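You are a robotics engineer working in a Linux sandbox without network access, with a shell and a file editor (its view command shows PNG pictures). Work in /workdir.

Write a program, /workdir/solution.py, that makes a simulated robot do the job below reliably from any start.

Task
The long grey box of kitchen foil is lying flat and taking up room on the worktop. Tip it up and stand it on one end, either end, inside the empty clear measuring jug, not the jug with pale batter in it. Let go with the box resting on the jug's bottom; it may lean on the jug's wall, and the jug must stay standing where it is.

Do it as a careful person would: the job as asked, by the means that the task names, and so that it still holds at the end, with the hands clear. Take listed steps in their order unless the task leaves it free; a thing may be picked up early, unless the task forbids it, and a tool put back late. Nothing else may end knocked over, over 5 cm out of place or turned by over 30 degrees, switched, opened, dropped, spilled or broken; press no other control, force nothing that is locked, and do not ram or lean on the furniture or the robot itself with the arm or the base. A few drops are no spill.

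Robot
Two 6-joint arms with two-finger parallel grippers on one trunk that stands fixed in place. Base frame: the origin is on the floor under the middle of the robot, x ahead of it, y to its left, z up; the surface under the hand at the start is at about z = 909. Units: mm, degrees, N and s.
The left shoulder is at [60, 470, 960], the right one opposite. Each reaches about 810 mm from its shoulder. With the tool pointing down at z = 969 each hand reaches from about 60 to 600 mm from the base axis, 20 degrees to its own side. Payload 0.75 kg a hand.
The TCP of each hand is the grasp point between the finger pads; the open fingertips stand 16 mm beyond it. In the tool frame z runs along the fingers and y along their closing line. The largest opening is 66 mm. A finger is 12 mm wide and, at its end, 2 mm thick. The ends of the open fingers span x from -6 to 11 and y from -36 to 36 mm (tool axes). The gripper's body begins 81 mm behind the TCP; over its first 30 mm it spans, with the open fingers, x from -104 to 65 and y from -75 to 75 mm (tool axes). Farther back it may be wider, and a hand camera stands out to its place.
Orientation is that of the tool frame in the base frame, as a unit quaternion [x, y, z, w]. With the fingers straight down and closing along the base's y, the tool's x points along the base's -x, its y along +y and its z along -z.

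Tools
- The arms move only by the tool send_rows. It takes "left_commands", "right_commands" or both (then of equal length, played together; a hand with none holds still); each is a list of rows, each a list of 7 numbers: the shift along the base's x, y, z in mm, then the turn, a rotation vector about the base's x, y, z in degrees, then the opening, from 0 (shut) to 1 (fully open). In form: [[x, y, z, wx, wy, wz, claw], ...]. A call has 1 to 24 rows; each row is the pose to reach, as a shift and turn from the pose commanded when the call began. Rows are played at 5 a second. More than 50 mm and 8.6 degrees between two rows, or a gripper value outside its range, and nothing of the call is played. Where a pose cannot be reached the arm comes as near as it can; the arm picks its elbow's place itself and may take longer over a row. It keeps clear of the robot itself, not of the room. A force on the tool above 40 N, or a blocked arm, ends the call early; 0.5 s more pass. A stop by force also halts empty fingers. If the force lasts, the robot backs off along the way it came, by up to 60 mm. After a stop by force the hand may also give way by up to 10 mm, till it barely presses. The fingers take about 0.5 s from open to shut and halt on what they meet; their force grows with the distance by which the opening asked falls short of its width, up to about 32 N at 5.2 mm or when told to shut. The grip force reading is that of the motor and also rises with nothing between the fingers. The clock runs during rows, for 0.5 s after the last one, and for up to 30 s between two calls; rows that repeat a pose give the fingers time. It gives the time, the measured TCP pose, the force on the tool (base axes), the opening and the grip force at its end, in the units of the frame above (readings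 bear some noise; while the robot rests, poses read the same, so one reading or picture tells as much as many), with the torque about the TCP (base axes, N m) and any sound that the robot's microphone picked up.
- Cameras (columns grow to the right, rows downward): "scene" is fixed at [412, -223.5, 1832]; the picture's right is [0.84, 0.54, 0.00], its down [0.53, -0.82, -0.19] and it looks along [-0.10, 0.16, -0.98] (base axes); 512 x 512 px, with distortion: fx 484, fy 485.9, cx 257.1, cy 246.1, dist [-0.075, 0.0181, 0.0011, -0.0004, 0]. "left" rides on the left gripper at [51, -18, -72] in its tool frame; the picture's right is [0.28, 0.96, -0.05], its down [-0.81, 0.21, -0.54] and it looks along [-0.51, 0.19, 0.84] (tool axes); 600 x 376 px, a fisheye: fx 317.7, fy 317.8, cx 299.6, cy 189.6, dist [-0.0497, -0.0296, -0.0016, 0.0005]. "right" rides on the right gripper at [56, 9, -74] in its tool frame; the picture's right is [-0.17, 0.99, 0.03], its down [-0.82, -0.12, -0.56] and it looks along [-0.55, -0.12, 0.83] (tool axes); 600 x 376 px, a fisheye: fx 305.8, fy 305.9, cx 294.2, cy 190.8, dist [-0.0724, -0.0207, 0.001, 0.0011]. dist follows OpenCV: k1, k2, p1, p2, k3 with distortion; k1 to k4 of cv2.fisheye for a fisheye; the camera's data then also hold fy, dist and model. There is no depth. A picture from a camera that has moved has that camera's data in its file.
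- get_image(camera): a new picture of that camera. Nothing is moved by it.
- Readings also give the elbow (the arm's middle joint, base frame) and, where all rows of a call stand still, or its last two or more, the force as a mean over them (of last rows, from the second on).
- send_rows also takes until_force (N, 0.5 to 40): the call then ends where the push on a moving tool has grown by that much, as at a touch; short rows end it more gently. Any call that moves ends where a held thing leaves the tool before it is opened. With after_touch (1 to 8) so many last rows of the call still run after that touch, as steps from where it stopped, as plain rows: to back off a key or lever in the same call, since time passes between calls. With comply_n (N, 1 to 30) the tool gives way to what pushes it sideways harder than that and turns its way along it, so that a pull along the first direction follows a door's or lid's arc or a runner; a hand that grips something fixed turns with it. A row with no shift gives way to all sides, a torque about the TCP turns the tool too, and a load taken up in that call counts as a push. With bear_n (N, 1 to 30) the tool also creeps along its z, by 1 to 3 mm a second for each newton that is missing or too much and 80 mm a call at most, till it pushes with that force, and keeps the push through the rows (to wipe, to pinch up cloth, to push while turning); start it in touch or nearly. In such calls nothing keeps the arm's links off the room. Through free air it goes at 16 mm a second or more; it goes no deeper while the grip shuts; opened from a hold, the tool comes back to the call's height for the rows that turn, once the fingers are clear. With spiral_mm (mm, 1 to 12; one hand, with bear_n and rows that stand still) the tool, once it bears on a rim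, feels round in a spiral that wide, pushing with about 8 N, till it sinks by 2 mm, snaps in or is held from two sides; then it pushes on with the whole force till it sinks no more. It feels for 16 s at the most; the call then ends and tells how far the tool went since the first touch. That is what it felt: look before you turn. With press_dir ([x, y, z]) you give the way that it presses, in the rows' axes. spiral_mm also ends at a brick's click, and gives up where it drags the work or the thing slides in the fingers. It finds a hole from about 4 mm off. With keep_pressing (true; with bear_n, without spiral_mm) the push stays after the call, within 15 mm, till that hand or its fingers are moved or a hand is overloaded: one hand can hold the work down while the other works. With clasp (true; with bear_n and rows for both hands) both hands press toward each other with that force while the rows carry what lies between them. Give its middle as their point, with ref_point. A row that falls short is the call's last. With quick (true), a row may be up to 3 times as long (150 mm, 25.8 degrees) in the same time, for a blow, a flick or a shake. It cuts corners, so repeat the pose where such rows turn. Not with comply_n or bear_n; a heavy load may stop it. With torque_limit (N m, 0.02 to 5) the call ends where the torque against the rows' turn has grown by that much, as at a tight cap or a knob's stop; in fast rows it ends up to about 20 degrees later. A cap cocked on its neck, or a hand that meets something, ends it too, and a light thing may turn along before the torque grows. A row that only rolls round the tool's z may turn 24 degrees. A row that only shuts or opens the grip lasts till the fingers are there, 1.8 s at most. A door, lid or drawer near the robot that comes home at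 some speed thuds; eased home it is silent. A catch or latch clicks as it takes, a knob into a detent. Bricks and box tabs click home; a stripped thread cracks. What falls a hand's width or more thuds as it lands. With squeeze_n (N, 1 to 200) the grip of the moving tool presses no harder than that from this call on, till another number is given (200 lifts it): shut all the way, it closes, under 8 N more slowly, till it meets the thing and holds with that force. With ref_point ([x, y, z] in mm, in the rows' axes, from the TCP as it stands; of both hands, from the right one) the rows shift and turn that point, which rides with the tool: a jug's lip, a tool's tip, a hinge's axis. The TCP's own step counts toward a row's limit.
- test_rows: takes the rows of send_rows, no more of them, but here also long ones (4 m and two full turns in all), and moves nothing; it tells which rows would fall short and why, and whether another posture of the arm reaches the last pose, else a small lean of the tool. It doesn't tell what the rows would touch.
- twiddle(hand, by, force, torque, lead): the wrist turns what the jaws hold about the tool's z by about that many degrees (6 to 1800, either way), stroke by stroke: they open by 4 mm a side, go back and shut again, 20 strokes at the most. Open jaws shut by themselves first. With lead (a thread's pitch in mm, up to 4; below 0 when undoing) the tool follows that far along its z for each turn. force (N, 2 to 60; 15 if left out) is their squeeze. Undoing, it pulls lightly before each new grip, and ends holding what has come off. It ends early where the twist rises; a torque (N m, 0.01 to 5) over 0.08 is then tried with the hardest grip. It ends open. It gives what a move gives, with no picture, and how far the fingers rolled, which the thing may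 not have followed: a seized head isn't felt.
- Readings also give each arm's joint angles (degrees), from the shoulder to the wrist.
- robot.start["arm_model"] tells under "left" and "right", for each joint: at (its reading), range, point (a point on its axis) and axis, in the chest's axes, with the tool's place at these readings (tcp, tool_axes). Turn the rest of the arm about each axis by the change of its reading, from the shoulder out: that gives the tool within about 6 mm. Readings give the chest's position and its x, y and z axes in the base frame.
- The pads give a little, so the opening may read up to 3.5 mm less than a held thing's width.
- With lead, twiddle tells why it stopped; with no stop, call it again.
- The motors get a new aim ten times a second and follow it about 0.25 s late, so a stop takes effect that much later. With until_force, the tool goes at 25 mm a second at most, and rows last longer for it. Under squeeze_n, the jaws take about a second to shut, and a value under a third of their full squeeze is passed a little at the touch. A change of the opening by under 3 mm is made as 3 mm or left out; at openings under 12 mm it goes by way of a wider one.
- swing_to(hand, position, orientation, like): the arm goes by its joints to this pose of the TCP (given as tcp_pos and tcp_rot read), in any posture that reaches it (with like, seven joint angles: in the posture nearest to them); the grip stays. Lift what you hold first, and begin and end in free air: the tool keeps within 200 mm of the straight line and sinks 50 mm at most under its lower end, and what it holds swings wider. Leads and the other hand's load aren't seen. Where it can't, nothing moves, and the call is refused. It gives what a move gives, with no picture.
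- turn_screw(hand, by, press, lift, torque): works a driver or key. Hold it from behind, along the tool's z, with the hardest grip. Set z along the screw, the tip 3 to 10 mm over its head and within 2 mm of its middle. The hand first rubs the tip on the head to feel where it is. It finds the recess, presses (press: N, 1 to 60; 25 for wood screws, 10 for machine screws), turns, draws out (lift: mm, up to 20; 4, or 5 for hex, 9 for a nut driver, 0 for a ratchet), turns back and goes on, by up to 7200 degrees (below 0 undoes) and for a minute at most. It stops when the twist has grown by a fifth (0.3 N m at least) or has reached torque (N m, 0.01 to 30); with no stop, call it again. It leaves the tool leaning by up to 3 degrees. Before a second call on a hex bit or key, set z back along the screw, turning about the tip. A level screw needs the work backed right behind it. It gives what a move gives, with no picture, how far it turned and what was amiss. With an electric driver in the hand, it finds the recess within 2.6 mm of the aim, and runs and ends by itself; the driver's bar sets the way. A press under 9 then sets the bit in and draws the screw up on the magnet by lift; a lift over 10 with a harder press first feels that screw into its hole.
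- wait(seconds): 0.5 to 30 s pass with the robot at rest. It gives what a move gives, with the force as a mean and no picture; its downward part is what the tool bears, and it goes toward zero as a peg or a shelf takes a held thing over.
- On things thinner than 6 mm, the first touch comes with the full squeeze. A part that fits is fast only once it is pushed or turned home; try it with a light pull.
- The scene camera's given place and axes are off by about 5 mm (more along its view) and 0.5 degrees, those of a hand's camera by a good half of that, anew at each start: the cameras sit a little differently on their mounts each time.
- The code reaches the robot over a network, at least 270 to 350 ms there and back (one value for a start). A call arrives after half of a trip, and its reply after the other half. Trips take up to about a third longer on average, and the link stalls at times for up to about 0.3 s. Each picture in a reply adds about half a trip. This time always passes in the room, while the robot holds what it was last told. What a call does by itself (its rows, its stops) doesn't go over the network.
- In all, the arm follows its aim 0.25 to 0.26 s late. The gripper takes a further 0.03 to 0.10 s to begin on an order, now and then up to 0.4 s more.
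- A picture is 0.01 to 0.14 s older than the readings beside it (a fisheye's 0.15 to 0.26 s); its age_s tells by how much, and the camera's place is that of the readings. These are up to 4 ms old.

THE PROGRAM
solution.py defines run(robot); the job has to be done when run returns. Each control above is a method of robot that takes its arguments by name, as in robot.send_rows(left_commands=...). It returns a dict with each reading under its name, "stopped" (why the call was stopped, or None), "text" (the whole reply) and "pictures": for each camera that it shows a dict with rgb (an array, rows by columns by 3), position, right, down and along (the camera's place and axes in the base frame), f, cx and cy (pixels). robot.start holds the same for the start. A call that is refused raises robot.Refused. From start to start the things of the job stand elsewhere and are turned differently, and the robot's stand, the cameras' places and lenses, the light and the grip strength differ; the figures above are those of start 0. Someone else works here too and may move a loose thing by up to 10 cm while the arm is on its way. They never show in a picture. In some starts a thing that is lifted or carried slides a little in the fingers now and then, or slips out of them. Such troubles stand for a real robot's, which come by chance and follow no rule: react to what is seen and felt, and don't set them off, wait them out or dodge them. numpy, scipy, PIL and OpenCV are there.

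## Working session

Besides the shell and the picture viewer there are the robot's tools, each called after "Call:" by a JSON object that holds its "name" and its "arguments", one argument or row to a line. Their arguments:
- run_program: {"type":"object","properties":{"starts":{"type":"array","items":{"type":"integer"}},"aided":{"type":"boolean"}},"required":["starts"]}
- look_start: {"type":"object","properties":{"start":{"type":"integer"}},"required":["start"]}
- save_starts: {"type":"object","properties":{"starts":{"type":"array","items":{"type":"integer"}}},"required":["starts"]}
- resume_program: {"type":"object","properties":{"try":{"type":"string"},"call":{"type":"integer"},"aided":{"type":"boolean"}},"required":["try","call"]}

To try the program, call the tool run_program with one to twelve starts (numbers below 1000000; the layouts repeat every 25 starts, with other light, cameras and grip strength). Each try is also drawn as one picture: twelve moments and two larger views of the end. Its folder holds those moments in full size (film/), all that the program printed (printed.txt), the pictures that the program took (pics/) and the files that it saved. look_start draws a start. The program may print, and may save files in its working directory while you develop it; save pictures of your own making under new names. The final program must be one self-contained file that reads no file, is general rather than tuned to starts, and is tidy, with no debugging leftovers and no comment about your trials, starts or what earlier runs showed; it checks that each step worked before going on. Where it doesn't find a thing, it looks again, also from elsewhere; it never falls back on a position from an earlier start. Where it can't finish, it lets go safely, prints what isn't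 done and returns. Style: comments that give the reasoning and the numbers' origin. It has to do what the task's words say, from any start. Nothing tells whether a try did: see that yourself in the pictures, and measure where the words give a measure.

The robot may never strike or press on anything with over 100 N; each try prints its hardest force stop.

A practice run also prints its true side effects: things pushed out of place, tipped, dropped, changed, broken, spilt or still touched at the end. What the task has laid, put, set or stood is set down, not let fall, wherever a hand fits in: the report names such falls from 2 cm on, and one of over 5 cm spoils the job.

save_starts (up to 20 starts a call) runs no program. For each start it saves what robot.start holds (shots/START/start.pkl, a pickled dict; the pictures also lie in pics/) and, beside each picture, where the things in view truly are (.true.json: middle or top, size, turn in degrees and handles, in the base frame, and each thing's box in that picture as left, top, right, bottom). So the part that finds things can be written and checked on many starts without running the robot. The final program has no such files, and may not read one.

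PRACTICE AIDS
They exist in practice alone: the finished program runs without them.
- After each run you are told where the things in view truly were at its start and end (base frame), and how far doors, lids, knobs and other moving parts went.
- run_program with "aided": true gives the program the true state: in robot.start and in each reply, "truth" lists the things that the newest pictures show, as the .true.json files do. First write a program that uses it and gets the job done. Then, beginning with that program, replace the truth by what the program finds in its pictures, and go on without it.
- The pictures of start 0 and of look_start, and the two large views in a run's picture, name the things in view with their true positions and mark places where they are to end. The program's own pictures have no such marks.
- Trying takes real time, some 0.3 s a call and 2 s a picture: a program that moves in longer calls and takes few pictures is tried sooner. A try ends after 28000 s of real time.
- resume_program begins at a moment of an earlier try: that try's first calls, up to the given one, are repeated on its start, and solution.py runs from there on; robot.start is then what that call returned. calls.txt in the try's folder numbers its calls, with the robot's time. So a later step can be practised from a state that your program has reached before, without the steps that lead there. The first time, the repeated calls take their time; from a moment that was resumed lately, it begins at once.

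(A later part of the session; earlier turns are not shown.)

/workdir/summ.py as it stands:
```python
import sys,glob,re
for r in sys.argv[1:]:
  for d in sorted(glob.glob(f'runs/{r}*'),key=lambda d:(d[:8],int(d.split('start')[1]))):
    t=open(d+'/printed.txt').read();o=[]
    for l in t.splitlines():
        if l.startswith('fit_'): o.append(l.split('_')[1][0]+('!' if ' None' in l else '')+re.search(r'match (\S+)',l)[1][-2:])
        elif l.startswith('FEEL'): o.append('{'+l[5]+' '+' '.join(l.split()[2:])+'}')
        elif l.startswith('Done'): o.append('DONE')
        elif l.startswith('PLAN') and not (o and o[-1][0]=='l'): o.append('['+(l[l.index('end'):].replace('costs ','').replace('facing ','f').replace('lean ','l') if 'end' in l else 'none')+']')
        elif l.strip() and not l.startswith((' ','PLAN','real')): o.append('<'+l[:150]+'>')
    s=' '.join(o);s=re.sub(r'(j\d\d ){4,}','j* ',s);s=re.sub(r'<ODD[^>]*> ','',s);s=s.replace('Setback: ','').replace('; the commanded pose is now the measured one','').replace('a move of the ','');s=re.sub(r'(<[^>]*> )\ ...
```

```bash
cd /workdir && cat build.sh && python summ.py 018; ls; wc -l parts/*.py
```

```text
#!/bin/sh
# build.sh [dev [extra files]]
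cd /workdir; cat parts/p*.py > solution.py
if [ "$1" = dev ]; then shift; cat devwrap.py "$@" >> solution.py; fi
python -c "import solution" && wc -l solution.py
018_start13 [end -108 s 70 tilt 0 0.0 0.0 0.3 f15 l6] l86 l95 {F 9 9 8 10} <the box has slipped out of the fingers> [end 80 s 70 tilt 10 0.0 0.0 0.1 f73 l6] u86 [end -121 s 70 tilt 10 0.0 0.0 0.1 f73 l6] u83 [end -118 s 70 tilt 10 0.0 0.0 0.1 f73 l6] {F 9 8 8 9} h68 j52 <right arm ended early (stopped in row 5 (right hand): the held thing left the tool)> u!18 u!18 [end 71 s 70 tilt 10 0.0 0.0 0.1 f73 l6] u91 [end -124 s 70 tilt 10 0.0 0.0 0.1 f73 l6] u89 [end -120 s 70 tilt 10 0.0 0.0 0.1 f73 l6] u89 [end -120 s 70 tilt 10 0.0 0.0 0.1 f73 l6] {F 9 9 9 9} h89 j55 h90 u59 u53 {F 6 7 8 6 10} u60 {T 8 9 -0 -0} u45 DONE
018_start37 [end -108 s 70 tilt 0 0.0 0.0 0.9 f35 l12] l95 l94 {F 8 8 10 6} <the box has slipped out of the fingers> [end -6 s 70 tilt 0 0.0 0.0 0.8 f75 l12] u95 [end 21 s 70 tilt 0 0.0 0.0 0.7 f75 l12] u87 [end 6 s 70 tilt 0 0.0 0.0 0.7 f75 l12] {F 9 8 8 9} h69 j60 h73 u54 u56 {F 12 8 4 9} u49 {T 9 8 2 1} u51 DONE
018_start54 [end -84 s 70 tilt 0 0.0 0.0 0.7 f39 l12] l95 l96 <the box is no longer where it was> [end 96 s 70 tilt 0 0.0 0.0 0.6 f79 l12] l93 l93 {F 9 7 10 8} <the box has slipped out of the fingers> [end -4 s 70 tilt 0 0.0 0.0 0.7 f39 l12] u86 [end -112 s 70 tilt 0 0.0 0.0 0.8 f39 l12] u89 [end -101 s 70 tilt 0 0.0 0.0 0.8 f39 l12] {F 9 8 9 9} h89 j53 h90 u63 u64 {F 9 8 9 9} u47 {T 12 8 0 0} u52 DONE
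018_start58 [end 108 s 70 tilt 10 1.2 0.7 0.6 f78 l12] l94 l93 {F 11 4 4 10} [end -72 s 70 tilt 0 0.0 0.0 0.7 f38 l12] l96 l95 {F 10 7 7 10} <the box has slipped out of the fingers> [end 4 s 70 tilt 0 0.0 0.0 0.8 f78 l12] u93 [end 142 s 70 tilt 10 0.0 0.0 0.3 f78 l12] u77 [end 154 s 70 tilt 10 0.0 0.0 0.3 f78 l12] {F 10 9 9 7} h91 j59 h94 u67 u64 {F 9 8 9 9} u57 {T 9 9 1 0} u53 DONE
018_start68 [end 84 s -100 tilt -8 1.4 2.4 0.0 FETCH] l93 l95 {F 9 10 8 8} [end -96 s 70 tilt 0 0.0 0.0 1.1 f29 l18] l97 l96 {F 10 8 7 10} <the box has slipped out of the fingers> [end 82 s 70 tilt 0 0.0 0.0 1.2 f69 l18] u96 [end -55 s 70 tilt 0 0.0 0.0 1.3 f69 l18] u92 [end -54 s 70 tilt 0 0.0 0.0 1.2 f69 l18] u92 [end -48 s 70 tilt 0 0.0 0.0 1.3 f69 l18] u92 [end -48 s 70 tilt 0 0.0 0.0 1.3 f69 l18] {F 9 9 9 9} h91 j51 h91 u58 u57 {F 9 4 8 8 11} u56 {T 19 17 3 -0 -0} u47 DONE
018_start79 [end 96 s -100 tilt 0 0.0 0.0 0.0 FETCH] l94 <no hand can take the box from where it is to the jug> [end 96 s -60 tilt 0 0.0 0.0 0.0 FETCH] l94 <no hand can take the box from where it is to the jug> j* [end 96 s 70 tilt 0 0.4 0.2 0.8 f75 l12] l93 l94 {F 10 6 9 10} <right arm ended early (stopped in row 5 (right hand): the held thing left the tool)> j* [end -84 s 70 tilt 10 0.0 0.0 1.1 f35 l18] l96 l91 {F 9 10 7 8} <the box has slipped out of the fingers> [end -4 s 40 tilt 0 0.0 0.0 0.0 FETCH] u90 <no hand can take the box from where it is to the jug> [end -3 s 80 tilt 0 0.0 0.0 0.0 FETCH] u89 <no hand can take the box from where it is to the jug> [end -3 s 70 tilt 0 0.0 0.0 0.7 f78 l12] u91 [end 12 s 70 tilt 0 0.0 0.0 0.6 f78 l12] u89 [end 0 s 70 tilt 0 0.0 0.0 0.7 f78 l12] {F 9 7 9 8} h90 j50 h92 u61 u60 {F 11 8 9 8} u59 {T 7 8 0 -0} u53 DONE
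build.sh
dev.py
devwrap.py
ed.py
expbase.py
je.py
kin.py
mont.py
old
parts
pics
runs
shots
show.py
solution.py
start0
summ.py
t1.py
t10.py
t11.py
t12.py
t13.py
t14.py
t15.py
t16.py
t17.py
t18.py
t19.py
t2.py
t20.py
t21.py
t22.py
t23.py
t24.py
t25.py
t3.py
t4.py
t5.py
t6.py
t7.py
t8.py
t9.py
tab.py
x_blind.py
x_fetch.py
x_overview.py
x_stand.py
x_trouble.py
  181 parts/p1_base.py
  248 parts/p2_scene.py
  259 parts/p3_fit.py
  191 parts/p4_arm.py
  211 parts/p5_plan.py
  270 parts/p6_job.py
 1360 total
```

```bash
cd /workdir && cat parts/p1_base.py parts/p2_scene.py
```

```text
"""Stand the kitchen foil box on one end inside the empty measuring jug.

One hand takes the box near an end, tips it up over its other end and lowers it
into the jug.  The scene camera maps the worktop, the working hand's camera
guides the grasp and watches the hold, and the idle hand's camera measures the
box's lower end against the jug's mouth: a tool that is read 2 to 6 degrees
wrong would otherwise use up the 25 mm of play there.

Units are mm, degrees and N.  Places are in the base frame unless said otherwise.
"""
from collections import namedtuple
from functools import cached_property
from itertools import product

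import cv2
import numpy as np
from scipy import ndimage
from scipy.spatial.transform import Rotation

UP = np.array([0.0, 0.0, 1.0])

# Nominal sizes of the things.  The fits let them vary by some percent.
BOX_LENGTH, BOX_WIDTH = 240.0, 45.0
Cone = namedtuple("Cone", "foot rim height")     # two radii and the height
JUG = Cone(49.0, 60.0, 145.0)
TUMBLER = Cone(26.0, 34.0, 98.0)
BATTER = Cone(47.0, 49.5, 40.0)
JUG_FLOOR = 4.0                                  # thickness of the jug's bottom
SPOUT, HANDLE = 72.0, 100.0                      # how far they stand out from its axis
WORKTOP_GUESS = 910.0                            # the robot's stand varies by 10 mm about it

# The part of the room that the arms reach over: (x from, x to, y from, y to).
AREA = (150.0, 900.0, -750.0, 600.0)


class Trouble(Exception):
    """A step did not work; the text says which."""


# ---------------------------------------------------------------- geometry

def unit(v):
    return v / np.linalg.norm(v, axis=-1, keepdims=True)


def turn(rotvec):
    """Rotation matrix (or a stack of them) of a rotation vector in degrees."""
    return Rotation.from_rotvec(rotvec, degrees=True).as_matrix()


def turn_of(matrix):
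    return Rotation.from_matrix(matrix).as_rotvec(degrees=True)


def euler(axes, *angles):
    return Rotation.from_euler(axes, np.stack(angles, axis=-1), degrees=True).as_matrix()


def heading(degrees):
    a = np.radians(degrees)
    return np.stack([np.cos(a), np.sin(a), np.zeros_like(a)], axis=-1)


def bearing(v):
    return np.degrees(np.arctan2(v[..., 1], v[..., 0]))


def pose(place=(0, 0, 0), axes=np.eye(3)):
    """4 x 4 matrix of a frame; stacks of places or axes give a stack."""
    place = np.asarray(place, float)
    T = np.zeros(np.broadcast_shapes(place.shape[:-1], axes.shape[:-2]) + (4, 4))
    T[..., :3, :3], T[..., :3, 3], T[..., 3, 3] = axes, place, 1
    return T


def about(point, rotvec):
    """The motion that turns by a rotation vector about a point."""
    return pose(point, turn(rotvec)) @ pose(-np.asarray(point, float))


def carry(T, points):
    """Points (n, 3) of a frame, or of each of a stack of frames, in its parent."""
    return points @ np.swapaxes(T[..., :3, :3], -1, -2) + T[..., None, :3, 3]


def apart(A, B):
    """Distance and angle between two poses."""
    return (np.linalg.norm(A[:3, 3] - B[:3, 3]),
            np.linalg.norm(turn_of(A[:3, :3] @ B[:3, :3].T)))


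def straight(A, B, mm, degrees):
    """Poses from A (left out) to B, no more than the given steps apart."""
    far, angle = apart(A, B)
    count = max(1, int(np.ceil(max(far / mm, angle / degrees))))
    share = np.arange(1, count + 1)[:, None] / count
    return pose(A[:3, 3] + share * (B[:3, 3] - A[:3, 3]),
                turn(share * turn_of(B[:3, :3] @ A[:3, :3].T)) @ A[:3, :3])


def lattice(*ticks):
    return np.array(list(product(*ticks)), float)


# The box's frame lies in its middle, with x along it.
BOX_HALF = np.array([BOX_LENGTH, BOX_WIDTH, BOX_WIDTH]) / 2
BOX_SKIN = lattice(np.linspace(-1, 1, 9), (-1, 1), (-1, 1)) * BOX_HALF       # points on its long edges


def lower_end(box):
    return box[:3, 3] - box[:3, 0] * BOX_LENGTH / 2


# ---------------------------------------------------------------- cameras

class View:
    """One picture with the model of its camera."""

    def __init__(self, shot):
        self.rgb = np.asarray(shot["rgb"], np.float32)
        axes = np.column_stack([shot["right"], shot["down"], shot["along"]])
        self.pose = pose(shot["position"], Rotation.from_matrix(axes).as_matrix())
        self.focal = np.array([shot["f"], shot.get("fy", shot["f"])])
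        self.centre = np.array([shot["cx"], shot["cy"]])
        self.dist = np.asarray(shot.get("dist", np.zeros(5)), float)
        self.fisheye = shot.get("model") == "fisheye"
        # In logarithms, exposure and colour cast are mere offsets.  The 12 grey
        # levels that are added keep the grain of dark parts from blowing up.
        self.log = np.log(self.rgb + 12)
        self.light = self.log.mean(axis=2)
        self.blue = self.log[..., 2] - self.log[..., 0]
        self.green = self.log[..., 1] - (self.log[..., 0] + self.log[..., 2]) / 2

    @property
    def eye(self):
        return self.pose[:3, 3]

    def project(self, points):
        """Pixels of points; those outside the lens's field land far off the picture."""
        local = (points - self.eye) @ self.pose[:3, :3]
        x, y, z = local[..., 0], local[..., 1], local[..., 2]
        if self.fisheye:
            k1, k2, k3, k4 = self.dist[:4]
            radius = np.hypot(x, y) + 1e-9
            angle = np.arctan2(radius, z)
            s = angle * angle
            gain = angle * (1 + s * (k1 + s * (k2 + s * (k3 + s * k4)))) / radius
            u, v, seen = x * gain, y * gain, angle < 1.0     # the image circle ends there
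        else:
            k1, k2, p1, p2, k3 = self.dist
            x, y = x / np.maximum(z, 1), y / np.maximum(z, 1)
            s = x * x + y * y
            gain = 1 + s * (k1 + s * (k2 + s * k3))
            u = x * gain + 2 * p1 * x * y + p2 * (s + 2 * x * x)
            v = y * gain + 2 * p2 * x * y + p1 * (s + 2 * y * y)
            seen = s < 2                                     # the polynomial folds back beyond
        return np.where(seen[..., None], np.stack([u, v], -1) * self.focal + self.centre, -1e4)

    def shows(self, pixels):
        rows, columns = self.rgb.shape[:2]
        return np.all((pixels >= 2) & (pixels <= (columns - 3, rows - 3)), axis=-1)


def sample(image, pixels):
    """An image's values at a two-dimensional array of pixels."""
    return cv2.remap(image, pixels.astype(np.float32), None, cv2.INTER_LINEAR,
                     borderMode=cv2.BORDER_REPLICATE)


def summed(image, kernel):
    """For each place of an image, the sum of its values under a kernel that is centred there."""
    return cv2.filter2D(image.astype(np.float32), -1, kernel.astype(np.float32),
                        borderType=cv2.BORDER_CONSTANT)


def level_grid(z, step, area=AREA):
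    """Points of a level plane, indexed by x, then y."""
    x, y = np.meshgrid(np.arange(area[0], area[1], step), np.arange(area[2], area[3], step),
                       indexing="ij")
    return np.stack([x, y, np.full_like(x, z)], axis=-1)


def slopes(light, blue, blur):
    """Slopes of brightness and of hue along an image's two indices, as (.., 2) each."""
    def along(order):
        # Hue is grainier than brightness, so it is smoothed more.
        return np.dstack([ndimage.gaussian_filter(light, blur, order=order),
                          ndimage.gaussian_filter(blue, blur + 0.5, order=order)])
    return along((1, 0)), along((0, 1))


def edge_field(first, second, floor):
    """Direction of the edges as cosine and sine of twice their normal's angle.

    Edges well above the floor all count as one, so a faint clear jug weighs as
    much as the bold things near it.
    """
    a, b, c = (first * first).sum(2), (second * second).sum(2), (first * second).sum(2)
    return (np.dstack([a - b, 2 * c]) / (a + b + floor ** 2)[..., None]).astype(np.float32)


def grain(first, second, where):
    """Twice the usual slope, which is that of grain; never less than a grey level gives."""
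    return max(2 * np.sqrt(np.median((first ** 2 + second ** 2).sum(2)[where])), 0.005)


def silhouette(view, points):
    """Mask of the picture's part that a convex body with these points covers."""
    pixels = view.project(points)
    pixels = np.round(pixels[pixels[:, 0] > -1e3]).astype(np.int32)
    mask = np.zeros(view.light.shape, np.uint8)
    if len(pixels):
        cv2.fillConvexPoly(mask, cv2.convexHull(pixels), 1)
    return mask > 0


# ---------------------------------------------------------------- reading the worktop

Vessel = namedtuple("Vessel", "foot cone match emptiness")
BOX_CONTRAST = 0.6                               # the box gives 0.75 to 0.95, other grey things about 0.5


class Survey:
    """What a picture from above shows of the worktop at height z."""

    def __init__(self, view, z, area=AREA, front=None):
        self.view, self.z, self.area = view, z, area
        light, blue, green = (cv2.GaussianBlur(c, (0, 0), 1.2)
                              for c in (view.light, view.blue, view.green))
        glare = cv2.GaussianBlur(view.rgb[..., :2].max(axis=2), (0, 0), 1.2) > 246

        # Wood is the yellowest large thing in view: its colour is taken from
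        # the yellower half of what is neither dark nor burnt out.
        pixels = view.project(level_grid(z, 8, area))
        colours = sample(np.dstack([light, blue, green, glare]), pixels)[view.shows(pixels)]
        if len(colours) < 100:
            raise Trouble("the picture does not show that part of the worktop")
        colours = colours[colours[:, 0] > np.percentile(colours[:, 0], 85) - 0.6]
        if (colours[:, 3] == 0).sum() > 100:
            colours = colours[colours[:, 3] == 0]
        wood = np.median(colours[colours[:, 1] <= np.median(colours[:, 1])], axis=0)
        self.light, self.blue, self.green = light - wood[0], blue - wood[1], green - wood[2]

        # Neutral grey is 0.35 bluer than this wood, clear plastic on it up to 0.2;
        # shadows darken it by up to 0.6, the robot is darker still.
        self.dark = self.light < -0.8
        tinted = (self.blue < -0.35) | (np.abs(self.green) > 0.1)
        self.wood = (glare | (self.blue < 0.24)) & ~tinted & ~self.dark
        self.bare = self.wood & (glare | (self.blue < 0.17))
        self.grey = (np.clip((self.blue - 0.12) / 0.18, 0, 1)
                     * (~glare & ~self.dark & (np.abs(self.green) < 0.15))).astype(np.float32)
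        self.front = front or self.front_edge()

    def flat(self, image, height, step):
        """An image as it maps onto a level plane; also the plane's points and which are seen."""
        points = level_grid(self.z + height, step, self.area)
        pixels = self.view.project(points)
        return sample(image.astype(np.float32), pixels), points, self.view.shows(pixels)

    def front_edge(self):
        """The worktop's edge toward the robot, as (inward normal, distance from the origin).

        It is the line with the most wood just beyond it and the least just before it.
        """
        wood, points, seen = self.flat(self.bare * np.clip(1 + 2 * self.light, 0, 1), 0, 5.0)
        best = (-1, None)
        for normal in heading(np.arange(-20, 20.1, 1.0)):
            band = np.clip(points[seen] @ normal / 5, 0, 199).astype(int)
            share = np.bincount(band, wood[seen], 200) / (np.bincount(band, minlength=200) + 5)
            for k in range(40, 100):
                rise = share[k:k + 6].mean() - share[k - 6:k].mean()
                best = max(best, (rise, (normal, 5.0 * k)), key=lambda pair: pair[0])
        return best[1]

    def inset(self, points):
        """How far points lie inside the worktop's front edge."""
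        return points @ self.front[0] - self.front[1]

    def lying_box(self, share=1.0):
        """Pose and contrast (0 to 1) of the best grey bar of the box's size with this share of it in view."""
        def mean(part):
            return summed(grey * seen, part) / np.maximum(summed(seen, part), share * part.sum())
        step = 4.0
        grey, points, seen = self.flat(self.grey, BOX_WIDTH, step)
        # The floor before the worktop and the appliances at its back, out of reach, are grey too.
        on_top = (self.inset(points) > 20) & (self.inset(points) < 400)
        x, y = np.meshgrid(*[np.arange(-38, 39) * step] * 2, indexing="ij")
        best = (-1, None, None)
        for yaw in np.arange(0, 180, 4.0):
            c, s, _ = heading(yaw)
            outside = np.maximum(np.abs(x * c + y * s) - BOX_LENGTH / 2,
                                 np.abs(y * c - x * s) - BOX_WIDTH / 2)
            face, border = np.clip(0.5 - outside / step, 0, 1), (outside > 2) & (outside < 28)
            match = (mean(face) - mean(border)) * on_top
            if match.max() > best[0]:
                best = (match.max(), points[np.unravel_index(match.argmax(), match.shape)], yaw)
        contrast, top, yaw = best
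        return pose(top - UP * BOX_WIDTH / 2, turn(UP * yaw)), contrast

    def standing_box(self):
        """Pose and match (0 to 1) of the best grey square that may be the top of the standing box."""
        def place(x):
            return pose(x * (1, 1, 0) + (self.z + BOX_LENGTH / 2) * UP, turn(x * UP) @ turn((0, -90, 0)))
        step = BOX_WIDTH / 15
        grey, points, seen = self.flat(self.grey, BOX_LENGTH, step)
        spots = ndimage.uniform_filter(grey, 15) - ndimage.uniform_filter(grey, 35) > 0.2
        # Floor tiles are grey squares too, but they have wood on one side at most.
        spots &= ndimage.uniform_filter(self.flat(self.wood, BOX_LENGTH, step)[0], 35) > 0.4
        tops = points[spots & ndimage.minimum_filter(seen, 15) & (self.inset(points) > 0)]
        if not len(tops):
            return None, 0.0
        guesses = np.array([(x, y, yaw) for x, y, _ in tops for yaw in range(0, 90, 10)])
        outline = box_outline(place(guesses[0]), self.view.eye, only=np.array([1, 0, 0]))
        x, match = Edges(self.view).find(outline, place, np.array([2000, 2000, 500]), guesses, blur=1.5)
        return place(x), match

    def box(self):
        """Pose of the box, or None.  It may have come to stand by slipping out of the fingers."""
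        (lying, contrast), (standing, match) = self.lying_box(), self.standing_box()
        if match > max(contrast, 0.74):          # its top gives 0.8 or more, other grey corners up to 0.7
            return standing
        return lying if contrast > BOX_CONTRAST else None

    def ring_match(self, radius, height, step):
        """For each place: how well the edges follow a level circle about it (at most 1)."""
        image, _, seen = self.flat(np.dstack([self.view.light, self.view.blue]), height, step)
        first, second = slopes(image[..., 0], image[..., 1], 0.8)
        clear = self.flat(ndimage.binary_erosion(self.wood, iterations=3, border_value=1), height, step)[0]
        field = edge_field(first, second, grain(first, second, seen & (clear > 0.5)))
        field *= (seen * clear)[..., None]       # the outlines of opaque things don't count
        half = int(radius / step) + 4
        x, y = np.meshgrid(*[np.arange(-half, half + 1) * step] * 2, indexing="ij")
        ring = np.exp(-0.5 * ((np.hypot(x, y) - radius) / 1.5) ** 2)
        ring /= ring.sum()
        angle = 2 * np.arctan2(y, x)
        match = (summed(field[..., 0], ring * np.cos(angle))
                 + summed(field[..., 1], ring * np.sin(angle)))
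        # A ring cut by the picture's edge is judged by its visible part, with some doubt.
        return match / np.sqrt(np.maximum(summed(seen, ring), 0.4))

    @cached_property
    def vessels(self):
        """The clear vessels: rim and foot circles on one axis, with wood showing through."""
        step = 2.0
        wood, points, seen = self.flat(self.wood, 30, step)
        through = (ndimage.uniform_filter(wood * seen, 22)
                   / np.maximum(ndimage.uniform_filter(seen * 1.0, 22), 0.05))
        possible = (through > 0.7) & (self.inset(points) > 0)
        rim, foot = self.ring_match(JUG.rim - 1, JUG.height, step), self.ring_match(JUG.foot - 0.5, 0, step)
        batter = self.ring_match(BATTER.rim, BATTER.height, step)
        rings = np.array([[rim, np.maximum(foot, batter)],
                          [self.ring_match(TUMBLER.rim, TUMBLER.height, step),
                           self.ring_match(TUMBLER.foot, 5, step)]])
        # One good circle alone may be a plate or a bowl, so the weaker one counts more.
        matches = (0.7 * rings.min(axis=1) + 0.3 * rings.max(axis=1)) * possible
        matches[1] -= 0.04                       # small circles match more often by chance
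        found = []
        while matches.max() > 0.2 and len(found) < 5:
            kind, i, j = np.unravel_index(matches.argmax(), matches.shape)
            cone, place = (JUG, TUMBLER)[kind], np.array([*points[i, j, :2], self.z])
            emptiness = foot[i, j] - batter[i, j] + 4 * self.floor_tint(place)
            found.append(Vessel(place, cone, matches[kind, i, j], emptiness))
            gap = np.linalg.norm(points[..., :2] - place[:2], axis=-1) - cone.rim
            matches[0][gap < JUG.foot], matches[1][gap < TUMBLER.rim + 20] = 0, 0
        return found

    def empty_jug(self):
        """Foot of the empty jug, or None.  The batter jug has a third circle and a yellower inside."""
        jugs = [(v.match + v.emptiness + self.wall_match(v.foot), v.foot) for v in self.vessels
                if v.cone is JUG and v.match > 0.35 and v.emptiness > 0.2]
        merit, foot = max(jugs, key=lambda pair: pair[0], default=(0, None))
        return foot if merit > 1.0 else None

    def wall_match(self, foot):
        """Correlation with an empty jug's look: dimmed wherever the view passes its wall."""
        circle = heading(np.arange(0, 360, 10.0))
        floor, mouth = foot + circle * JUG.foot, foot + circle * JUG.rim + UP * JUG.height
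        whole = silhouette(self.view, np.concatenate([floor, mouth]))
        wall = whole & ~(silhouette(self.view, floor) & silhouette(self.view, mouth))
        near = ndimage.binary_dilation(whole, iterations=4) & self.wood
        if (wall & near).sum() < 50:
            return 0.0
        return -np.corrcoef(self.light[near], wall[near])[0, 1]

    def floor_tint(self, foot):
        """Hue of a vessel's inside against the wood round it: clear +0.05, batter -0.04."""
        def hue(radii):
            rings = heading(np.arange(0, 360, 10.0)) * np.array(radii)[:, None, None]
            pixels = self.view.project(foot + UP * 20 + rings)
            values = sample(self.blue / 2 - self.green, pixels)[self.view.shows(pixels)]
            return np.median(values) if len(values) else 0.0
        return hue([10, 20, 30]) - hue([85, 95, 105])

    def heights(self, step, jug, box, margin):
        """How high things may stand at each place of the grid, but for the box and a margin round it.

        One picture tells no heights, so they go by kind: vessels have their own,
        small things (fruit, spoon, stock cubes) get 55 mm, larger ones 130 mm,
        and what lies outside the picture is taken to be as high as a jug.
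        """
        things = ~self.wood & ~silhouette(self.view, carry(box, BOX_SKIN * (1 + margin / BOX_HALF)))
        things, points, seen = self.flat(things, 25, step)
        worktop = self.inset(points) > 20
        things = (things > 0.5) & seen & worktop
        labels, _ = ndimage.label(ndimage.binary_opening(things))
        across = step * np.sqrt(np.bincount(labels.ravel()))
        heights = np.where(across < 95, 55.0, 130.0)[labels] * (labels > 0)
        heights[~seen & worktop] = JUG.height
        # The box's shadow can look like a vessel, but no real one stands that close.
        vessels = [v for v in self.vessels
                   if (np.abs(carry(np.linalg.inv(box), v.foot[None])) > BOX_HALF + 22).any()]
        for foot, cone, *_ in [*vessels, (jug, JUG)]:
            inside = np.linalg.norm(points[..., :2] - foot[:2], axis=-1) < cone.rim + 2
            handle = self.handle(foot) if cone is JUG else None
            if handle is not None:
                x, y, _ = np.moveaxis(carry(np.linalg.inv(handle), points), -1, 0)
                inside |= (x > -SPOUT) & (x < HANDLE) & (np.abs(y) < 11)
            heights[inside] = np.maximum(heights[inside], cone.height + 6)
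        return heights

    def handle(self, foot):
        """A jug's frame with x toward its handle, or None.  The handle is a strap 20 mm wide."""
        straps = [np.array([(JUG.rim + 5, y, 130), (HANDLE - 3, y, 130), (HANDLE - 10, y, 40)])
                  for y in (-10, 10)]
        points = np.array([np.linspace(strap[k], strap[k + 1], 16) for strap in straps for k in (0, 1)])
        outline = np.stack([points[:, :-1], points[:, 1:]]).reshape(2, -1, 3)
        frames = pose(foot, turn(np.arange(0, 360, 2.0)[:, None] * UP))
        matches = Edges(self.view).match(outline, frames, blur=0.7)
        return frames[matches.argmax()] if matches.max() > 0.22 else None
```

```bash
cd /workdir && cat parts/p3_fit.py parts/p4_arm.py
```

```text
# ---------------------------------------------------------------- fitting outlines to pictures

# An outline is an array (2, n, 3): points on a thing's edges, and points 1 mm farther along them.

def line_outline(a, b, eye, spacing=0.7):
    """A straight edge, with its points evenly spaced (in degrees) as the eye sees them."""
    dense = np.linspace(a, b, 500)
    swept = np.cumsum(np.linalg.norm(np.diff(unit(dense - eye), axis=0), axis=1))
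    count = max(2, int(np.degrees(swept[-1]) / spacing))
    points = dense[np.searchsorted(swept, swept[-1] * (np.arange(count) + 0.5) / count)]
    return np.stack([points, points + unit(b - a)])


def box_outline(box, eye, only=None):
    """The box's edges that show from the eye, or just those of the face with the normal 'only'."""
    eye = carry(np.linalg.inv(box), eye[None])[0]
    lines = []
    for along in range(3):
        others = [k for k in range(3) if k != along]
        for signs in product((-1, 1), repeat=2):
            normals = np.eye(3)[others] * np.array(signs)[:, None]
            wanted = normals @ eye > BOX_HALF[others] if only is None else normals @ only > 0.5
            if wanted.any():
                middle, reach = normals.sum(axis=0) * BOX_HALF, np.eye(3)[along] * BOX_HALF
                # Only the short edges fix the box lengthwise, so they get twice the points.
                lines.append(line_outline(middle - reach, middle + reach, eye, 0.5 if along else 1))
    return np.concatenate(lines, axis=1)


def jug_outline(eye):
    """Rim, foot and flanks of a jug that stands at the origin, as they show from the eye."""
    angles = np.arange(0, 360, 6.0)
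    lines = []
    for radius, height in ((JUG.foot, 0), (JUG.rim, JUG.height)):
        points = heading(angles) * radius + UP * height
        lines.append(np.stack([points, points + heading(angles + 90)]))
    # A flank is where the line of sight touches the cone, continued up to the eye's height.
    radius = JUG.foot + (JUG.rim - JUG.foot) * eye[2] / JUG.height
    aside = np.degrees(np.arccos(min(1, radius / np.hypot(*eye[:2]))))
    for way in heading(bearing(eye) + np.array([-aside, aside])):
        lines.append(line_outline(way * JUG.foot, way * JUG.rim + UP * JUG.height, eye))
    return np.concatenate(lines, axis=1)


class Edges:
    """The edges of a picture, for finding and fitting the outline of a known thing."""

    def __init__(self, view):
        self.view = view
        self.down, self.right = slopes(view.light, view.blue, 1.0)
        self.lit = view.light > np.median(view.light)
        self.grain = grain(self.down, self.right, self.lit)
        self.weight = np.ones_like(view.light)
        self.field = edge_field(self.right, self.down, self.grain)

    def keep_new(self, before):
        """Keep only the edges of what has come into view since an earlier picture.

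        Its silhouette counts fully, the edges within it less: most of those are print.
        """
        change = cv2.GaussianBlur(self.view.log - before.log, (0, 0), 0.8)
        change = np.linalg.norm(change - np.median(change[self.lit], axis=0), axis=2)
        new = change > max(0.07, 4 * np.median(change[self.lit]))
        new = ndimage.binary_closing(ndimage.binary_opening(new, iterations=2), iterations=2)
        depth = ndimage.distance_transform_edt(new) - ndimage.distance_transform_edt(~new)
        weight = np.interp(depth, (-5, -2, 3.5, 5), (0.15, 1, 1, 0.4)).astype(np.float32)
        self.field, self.weight = self.field * weight[..., None], weight

    def trace(self, outline, poses):
        """Pixels of an outline and its normals there."""
        pixels, ahead = (self.view.project(carry(poses, points)) for points in outline)
        along = unit(ahead - pixels + 1e-9)
        return pixels, np.stack([along[..., 1], -along[..., 0]], axis=-1)

    def match(self, outline, poses, blur=0.0):
        """How well the outline lies on edges (at most 1) in each of a stack of poses."""
        field = cv2.GaussianBlur(self.field, (0, 0), blur) if blur else self.field
        matches = []
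        for part in np.array_split(poses, 1 + len(poses) // 1000):
            pixels, normal = self.trace(outline, part)
            x, y, found = normal[..., 0], normal[..., 1], sample(field, pixels)
            agree = found[..., 0] * (x * x - y * y) + found[..., 1] * 2 * x * y
            seen = self.view.shows(pixels)
            matches.append((agree * seen).sum(axis=1) / np.maximum(seen.sum(axis=1), 0.5 * x.shape[1]))
        return np.concatenate(matches)

    def offsets(self, pixels, normal, reach):
        """For each pixel, how far along its normal the best near edge lies, and how clear it is."""
        steps = np.arange(-reach, reach + 0.1, 0.25)
        line = pixels[:, None] + steps[:, None] * normal[:, None]
        side = normal[:, None, ::-1] * (1, -1)
        rise = sum(sample(self.right, line + k * side) * normal[:, None, :1]
                   + sample(self.down, line + k * side) * normal[:, None, 1:] for k in (-2, 0, 2))
        rise = np.linalg.norm(rise, axis=-1) / 3
        peak = np.zeros(rise.shape, bool)
        peak[:, 1:-1] = (rise[:, 1:-1] >= rise[:, :-2]) & (rise[:, 1:-1] > rise[:, 2:])
        clear = peak * rise / (rise + 1.5 * self.grain) * (rise > 0.6 * self.grain)
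        clear *= sample(self.weight, line)
        best = (clear * np.exp(-0.5 * (steps / reach) ** 2)).argmax(axis=1)
        return steps[best], clear[np.arange(len(best)), best] * self.view.shows(pixels)

    def fit(self, outline, place, spread, x, reaches=(8, 6, 4, 3, 2.5, 2.5)):
        """Tune the numbers x, each about zero with the given spread, till place(x) lies on edges."""
        x, spread = np.array(x, float), np.array(spread, float)
        for reach in reaches:
            pixels, normal = self.trace(outline, place(x))
            offset, clear = self.offsets(pixels, normal, reach)
            nudged = np.array([place(x + nudge) for nudge in np.diag(spread) * 1e-3])
            moved = self.view.project(carry(nudged, outline[0])) - pixels
            slope = np.where(np.abs(moved).max(axis=(0, 2)) < 10, (moved * normal).sum(axis=-1), 0).T * 1e3
            step = np.zeros(len(x))
            for slack in (reach, reach / 2, reach / 4, reach / 4):
                # Points count less the farther they lie from what the others agree on.
                weight = 0.3 * clear / (1 + ((offset - slope @ step) / slack) ** 2) ** 2
                step = np.linalg.solve((slope.T * weight) @ slope + np.eye(len(x)),
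                                       (slope.T * weight) @ offset - x / spread)
            x += step * spread
        return x

    def find(self, outline, place, spread, guesses, blur, tries=6):
        """Fit from the best few of many guesses; returns the best numbers and their match."""
        def doubt(x):
            return 0.004 * ((x / spread) ** 2).sum(axis=-1)
        poses = place(guesses)
        merit = self.match(outline, poses, blur) - 0.5 * doubt(guesses)
        marks = self.view.project(carry(poses, outline[0, ::16]))
        fits = []
        for _ in range(tries):
            k = merit.argmax()
            fits.append(self.fit(outline, place, spread, guesses[k], np.array([2.5, 2, 1.5, 1.2, 1.2]) * blur))
            away = np.linalg.norm(marks - marks[k], axis=-1)[:, self.view.shows(marks[k])]
            merit[away.max(axis=1, initial=0) < 3 * blur] = -1
        fits = np.array(fits)
        matches = self.match(outline, place(fits))
        best = (matches - doubt(fits)).argmax()
        return fits[best], matches[best]


def nudge(x):
    """The small motion (or stack of them) given by a shift and a rotation vector."""
    return pose(x[..., :3], turn(x[..., 3:6]))


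def stretch(share):
    """Lengthens the box by a share, as a factor to its pose."""
    return np.eye(4) + np.asarray(share)[..., None, None] * np.diag([1.0, 0, 0, 0])


def fit_lying_box(view, tcp, near, front):
    """Pose of the box that lies near a given pose, from a hand camera; None if it is not there.

    The place carries the same error as that hand's readings, which is what a grasp needs.
    """
    x, y, z = near[:3, 3]
    area = (x - 260, x + 260, y - 260, y + 260)
    share = view.shows(view.project(carry(near, BOX_SKIN))).mean()
    rough, contrast = Survey(view, z - BOX_WIDTH / 2, area, front).lying_box(max(share, 0.25))
    middle, axes = rough[:3, 3], rough[:3, :3]
    # A change of height slides the box along the line of sight, so it stays put in the picture.
    ways = np.array([axes[:, 0], axes[:, 1], (view.eye - middle) / (view.eye - middle)[2]])

    def place(x):
        return pose(middle + x[..., :3] @ ways, axes @ turn(x[..., 3:6])) @ stretch(x[..., 6])
    # Shift, height, the camera's two tilts, turn on the worktop, length.
    spread = np.array([20, 20, 10, 3.5, 3.5, 5, 0.015])
    guesses = lattice(range(-16, 17, 2), range(-4, 5, 2), range(-16, 17, 8),
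                      [0], (-5, -2.5, 0, 2.5, 5), (-2, 0, 2), [0])
    edges, outline = Edges(view), box_outline(rough, view.eye, only=UP)
    # Only the part of the outline that may be in the picture is asked for.
    shifted = rough @ pose(lattice((-24, 0, 24), [0], [0]))
    outline = outline[:, view.shows(view.project(carry(shifted, outline[0]))).any(axis=0)]
    ends = outline[:, np.abs(outline[0, :, 0]) > BOX_LENGTH / 2 - 0.1]
    if contrast < BOX_CONTRAST or not ends.size:
        return None
    x, match = edges.find(outline, place, spread, guesses, blur=3)
    # A box in plain view matches by about 0.9.  A fit that is off lengthwise
    # still matches by its long edges, but not by its ends.
    if match < 0.6 or edges.match(ends, place(x)[None])[0] < 0.25:
        return None
    # The box lies level, so the tilt that the camera sees is the hand's own.
    return about(tcp, -axes[:, :2] @ x[3:5]) @ place(np.append(x[:6], 0))


def fit_held_box(view, tool, hold):
    """The box's pose in the tool's frame, from that hand's camera; None if it is not near 'hold'.

    Between the pads it can only slide along the tool's x and z and turn about its y.
    """
    spread = np.array([15, 1.5, 6, 1.5, 8, 1.5])
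    guesses = lattice(np.arange(-39, 10, 1.5), (-1.5, 0, 1.5), np.arange(-7.5, 8, 1.5),
                      [0], np.arange(-20, 21, 2.5), [0])
    x, match = Edges(view).find(box_outline(tool @ hold, view.eye, only=UP),
                                lambda x: tool @ nudge(x) @ hold, spread, guesses, blur=3, tries=10)
    return nudge(x) @ hold if match > 0.6 else None


JUG_MATCH = 0.39                                 # a jug gives 0.45 to 0.65, grain and clutter mostly under 0.35


def fit_jug(view, foot):
    """The error of a hand camera's place that explains where it sees the jug, and the match.

    The error is given as the motion that takes things from their true to their seen places.
    """
    edges, outline = Edges(view), jug_outline(view.eye - foot)
    ahead = heading(bearing(foot - view.eye))
    frame = pose(view.eye, np.column_stack([ahead, np.cross(UP, ahead), UP]))

    def error(x):
        return frame @ nudge(x) @ np.linalg.inv(frame)
    spread = np.array([15, 3, 6, 3, 4, 4])
    guesses = lattice(range(-30, 31, 10), [0], [0], (-4, 0, 4), *[np.arange(-9, 9.1, 0.6)] * 2)
    x, match = edges.find(outline, lambda x: error(x) @ pose(foot), spread, guesses, blur=2, tries=10)
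    return error(x), match


def spot_lying_box(surveys):
    """Pose of the box from the hands' slanted pictures, good to about 30 mm; None if none."""
    best = (0, None)
    for survey in surveys:
        box, contrast = survey.lying_box()
        if contrast > BOX_CONTRAST:
            # The error of the camera's aim grows with the distance, so the nearer view wins.
            best = max(best, (contrast - apart(box, survey.view.pose)[0] / 2000, box), key=lambda pair: pair[0])
    return best[1]


def spot_empty_jug(surveys):
    """Foot of the empty jug from the hands' slanted pictures, good to about 30 mm; None if none.

    Each fit takes in 9 degrees either way, so one is begun every 90 mm between the fingers.
    """
    best = (0.75, None)                          # the jug's outline and dimmed wall add up to 0.8 or more
    for survey in surveys:
        view, feet = survey.view, level_grid(survey.z, 90).reshape(-1, 3)
        sights = feet + UP * JUG.height / 2 - view.eye
        ahead = (unit(sights) @ view.pose[:3, 2] > 0.9) & (np.linalg.norm(sights, axis=1) < 650)
        for guess in feet[ahead & (survey.inset(feet) > 0)]:
            error, match = fit_jug(view, guess)
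            foot = carry(error, guess[None])[0]
            if match > JUG_MATCH and 0.005 < survey.floor_tint(foot) < 0.06:
                best = max(best, (match + survey.wall_match(foot), np.append(foot[:2], survey.z)),
                           key=lambda pair: pair[0])
    return best[1]


def fit_upright_box(edges, near, lean):
    """Pose of the box that stands or hangs near a given pose, seen from the side; None if none."""
    frame = pose(near[:3, 3], turn(UP * bearing(near[:3, 3] - edges.view.eye)))

    def place(x):
        return frame @ nudge(x) @ np.linalg.inv(frame) @ near
    spread = np.array([12, 12, 12, lean, lean, 4])
    guesses = lattice(range(-40, 41, 16), range(-54, 55, 3), range(-32, 25, 4),
                      np.arange(-2 * lean, 2 * lean + 1, 2), [0], [0])
    blur = max(2, 700 / apart(near, edges.view.pose)[0])         # nearly the guesses' spacing, in pixels
    x, match = edges.find(box_outline(near, edges.view.eye), place, spread, guesses, blur, tries=10)
    return place(x) if match > 0.35 else None                    # half hidden in the jug it gives about 0.5


# ---------------------------------------------------------------- the arms

class Chain:
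    """Kinematics of an arm: a turret, two links in a plane and a wrist whose three axes meet.

    The six angles count as those of the right arm do, also for the mirrored left one.
    """

    def __init__(self, start, side):
        model = start["arm_model"][side]
        shoulder, elbow, wrist = np.array(model["point"])[[1, 3, 5]]
        links = np.diff([shoulder, elbow, wrist, model["tcp"]], axis=0)
        self.shoulder = shoulder + start["chest position"]
        self.upper, self.fore, self.hand = np.linalg.norm(links, axis=1)
        # The upper arm is cranked: the elbow reads this much when the arm is straight.
        self.crank = model["at"][3] - np.degrees(np.arccos(unit(links[0]) @ unit(links[1])))
        self.signs = np.where([1, 0, 0, 1, 0, 1], model["axis"][0][2], 1)
        self.low, self.high = (np.delete(model["range"], 2, axis=0) + (3, -3)).T
        # Elbow and wrist stay bent: when they are straight, joints race and friction reads as force.
        self.low[[2, 4]] = 30, 12

    def links(self, joints):
        """Places of the elbow and the wrist, and the forearm's axes."""
        turret, lift, bend = np.moveaxis(joints[..., :3], -1, 0)
        elbow = self.shoulder + self.upper * euler("ZY", turret, lift + self.crank)[..., 2]
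        axes = euler("ZY", turret, lift + bend)
        return elbow, elbow + self.fore * axes[..., 2], axes

    def forward(self, joints):
        _, wrist, axes = self.links(joints)
        axes = axes @ euler("ZYZ", *np.moveaxis(joints[..., 3:], -1, 0))
        return pose(wrist + self.hand * axes[..., 2], axes)

    def inverse(self, tools):
        """Joints for tool poses.  A pose out of reach gives a straight elbow, which is off limits."""
        wrist = tools[..., :3, 3] - self.hand * tools[..., :3, 2] - self.shoulder
        span = np.linalg.norm(wrist, axis=-1)
        cosine = (span ** 2 - self.upper ** 2 - self.fore ** 2) / (2 * self.upper * self.fore)
        bend = np.arccos(np.clip(cosine, -1, 1))
        lift = (np.arccos(wrist[..., 2] / span)
                - np.arctan2(self.fore * np.sin(bend), self.upper + self.fore * np.cos(bend)))
        inner = np.stack([bearing(wrist), np.degrees(lift) - self.crank,
                          np.degrees(bend) + self.crank], axis=-1)
        rest = np.swapaxes(self.links(inner)[2], -1, -2) @ tools[..., :3, :3]
        outer = np.stack([bearing(rest[..., 2]), np.degrees(np.arccos(np.clip(rest[..., 2, 2], -1, 1))),
                          bearing(rest[..., 2, :] * (-1, 1, 1))], axis=-1)
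        return np.concatenate([inner, outer], axis=-1)

    def slack(self, joints):
        """How near each joint comes to its limits along a path."""
        return np.minimum(joints - self.low, self.high - joints).min(axis=0)

    def reaches(self, tools, spare=0):
        return self.slack(self.inverse(tools)).min() >= spare


class Arm(Chain):
    """Moves one arm, making up for the give of its joints."""

    # Friction leaves each joint this far short of its command, whichever way it turns.
    # At the shoulder that makes 20 mm between going up and going down.
    PLAY = np.array([0.15, 1.05, 0.42, 0.17, 0.2, 0.2])
    # Drawn back over its own shoulder, the hand is high and hides nothing of the worktop.
    REST = np.array([0.0, -30, 100, 0, 85, 0])
    # The camera is then 420 mm over the worktop and takes in all of the reach ahead of it.
    OUTLOOK = np.array([0.0, -10, 55, 0, 117, 0])
    # The carton is light card: this carries its weight and is under half the full squeeze.
    SQUEEZE = 15

    def __init__(self, robot, side):
        super().__init__(robot.start, side)
        self.robot, self.side, self.opening = robot, side, 1.0
        self.read(robot.start)
        self.mount = np.linalg.inv(self.tool) @ View(robot.start["pictures"][side]).pose
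        # The joints' last command, and the side of its play (-1 to 1) that each one rests on.
        self.sent, self.way = self.joints, np.zeros(6)
        self.trail = [self.tool]                 # the way it has gone since its last grip

    @property
    def holds_box(self):
        # The pads give by up to 3.5 mm, and the box's size varies by some percent.
        return self.opening == 0 and -6 < self.width - BOX_WIDTH < 4

    def read(self, reply):
        self.joints = np.delete(reply[f"{self.side}_joint angles"], 2) * self.signs
        self.tool = self.forward(self.joints)
        self.width = reply[f"{self.side}_grip_width"]

    def check(self, reply):
        self.read(reply)
        why = reply["stopped"] or next((key for key in reply if "out of reach" in key), None)
        if why:
            # A call that ends early leaves the command where the arm stands.
            self.sent, self.way = self.joints, np.zeros(6)
            raise Trouble(f"a move of the {self.side} arm ended early ({why})")

    def look(self):
        """A picture from the hand's camera, and the tool's pose that goes with it."""
        view = View(self.robot.get_image(camera=self.side)["pictures"][self.side])
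        return view, view.pose @ np.linalg.inv(self.mount)

    def swing(self, joints):
        """A long move through free air."""
        tool, way = self.forward(joints), np.clip(joints - self.sent, -1, 1)
        self.check(self.robot.swing_to(hand=self.side, position=tool[:3, 3].tolist(),
                                       orientation=Rotation.from_matrix(tool[:3, :3]).as_quat().tolist(),
                                       like=np.insert(joints * self.signs, 2, 0).tolist()))
        self.sent, self.way = joints, way

    def park(self):
        if np.abs(self.joints - self.REST).max() > 4:
            self.swing(self.REST)

    def pan(self):
        """Pictures of the worktop from straight ahead of the shoulder to beyond the middle."""
        views = []
        for inward in (10, 35, 60):              # 35 degrees of each picture are clear of the fingers
            self.swing(self.OUTLOOK - (inward * np.sign(self.shoulder[1]), 0, 0, 0, 0, 0))
            views.append(self.look()[0])
        self.park()
        return views

    def send(self, commands, **options):
        """Play commanded joints as rows, within the limits of 50 mm, 8.6 degrees and 24 to a call."""
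        tools = [self.forward(self.sent)]
        for joints in [*commands, commands[-1]]:                 # the repeated row lets it come to rest
            tools.extend(straight(tools[-1], self.forward(joints), 45, 8))
        for first in range(1, len(tools), 24):
            base, part = tools[first - 1], np.array(tools[first:first + 24])
            rows = np.column_stack([part[:, :3, 3] - base[:3, 3], turn_of(part[:, :3, :3] @ base[:3, :3].T),
                                    np.full(len(part), self.opening)])
            self.check(self.robot.send_rows(**{f"{self.side}_commands": rows.tolist()}, **options))
        self.sent = commands[-1]

    def follow(self, tools):
        """Go through tool poses, one a row.

        The path counts from where the joints are read, so each move takes out the last one's sag.
        """
        if not self.reaches(tools, spare=-3):
            raise Trouble(f"the {self.side} arm does not reach")
        last, way, commands = self.joints, self.way, [self.sent]
        for joints in self.inverse(tools):
            now = np.clip(way + (joints - last) / 0.1, -1, 1)    # joints are read to 0.1 degrees
            commands.append(commands[-1] + joints - last + self.PLAY * (now - way))
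            last, way = joints, now
        self.trail.extend(tools)
        self.send(commands[1:])
        self.way = way

    def move(self, tool, within):
        """Go straight to a pose, and correct the move up to twice."""
        for _ in range(3):
            far, angle = apart(self.tool, tool)
            if far < within and angle < 2:
                break
            self.follow(straight(self.tool, tool, 25, 6))

    def feel(self, tools):
        """Go along a finely spaced path in 8 mm steps; tells if something stopped the tool.

        The force reading is mostly friction, but the soft arm simply stays put at a touch and
        presses with 0.5 N for each mm that it falls short.  Friction can swallow one step; two
        in a row are a touch, which by then bears about 10 N.
        """
        way, stalls = unit(tools[-1, :3, 3] - tools[0, :3, 3]), 0
        while stalls < 2:
            before = self.tool[:3, 3]
            ahead = tools[(tools[:, :3, 3] - before) @ way >= 8]
            if not len(ahead):
                return False
            self.follow(ahead[:1])
            stalls = stalls + 1 if (self.tool[:3, 3] - before) @ way < 2.5 else 0
        self.send([self.joints])                 # commanded to where it stands, it stops pressing
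        return True

    def retrace(self):
        """Go back to the last grip the way it came."""
        trail = np.array(self.trail)
        here = np.linalg.norm(trail[:, :3, 3] - self.tool[:3, 3], axis=1).argmin()
        self.follow(trail[here::-1])

    def sink(self):
        """Go straight down till what it holds rests on something."""
        self.feel(pose(np.arange(0, -400, -2.0)[:, None] * UP) @ self.tool)

    def grip(self, opening):
        self.opening, self.trail = opening, [self.tool]
        self.send([self.sent] * 2, squeeze_n=self.SQUEEZE)
```

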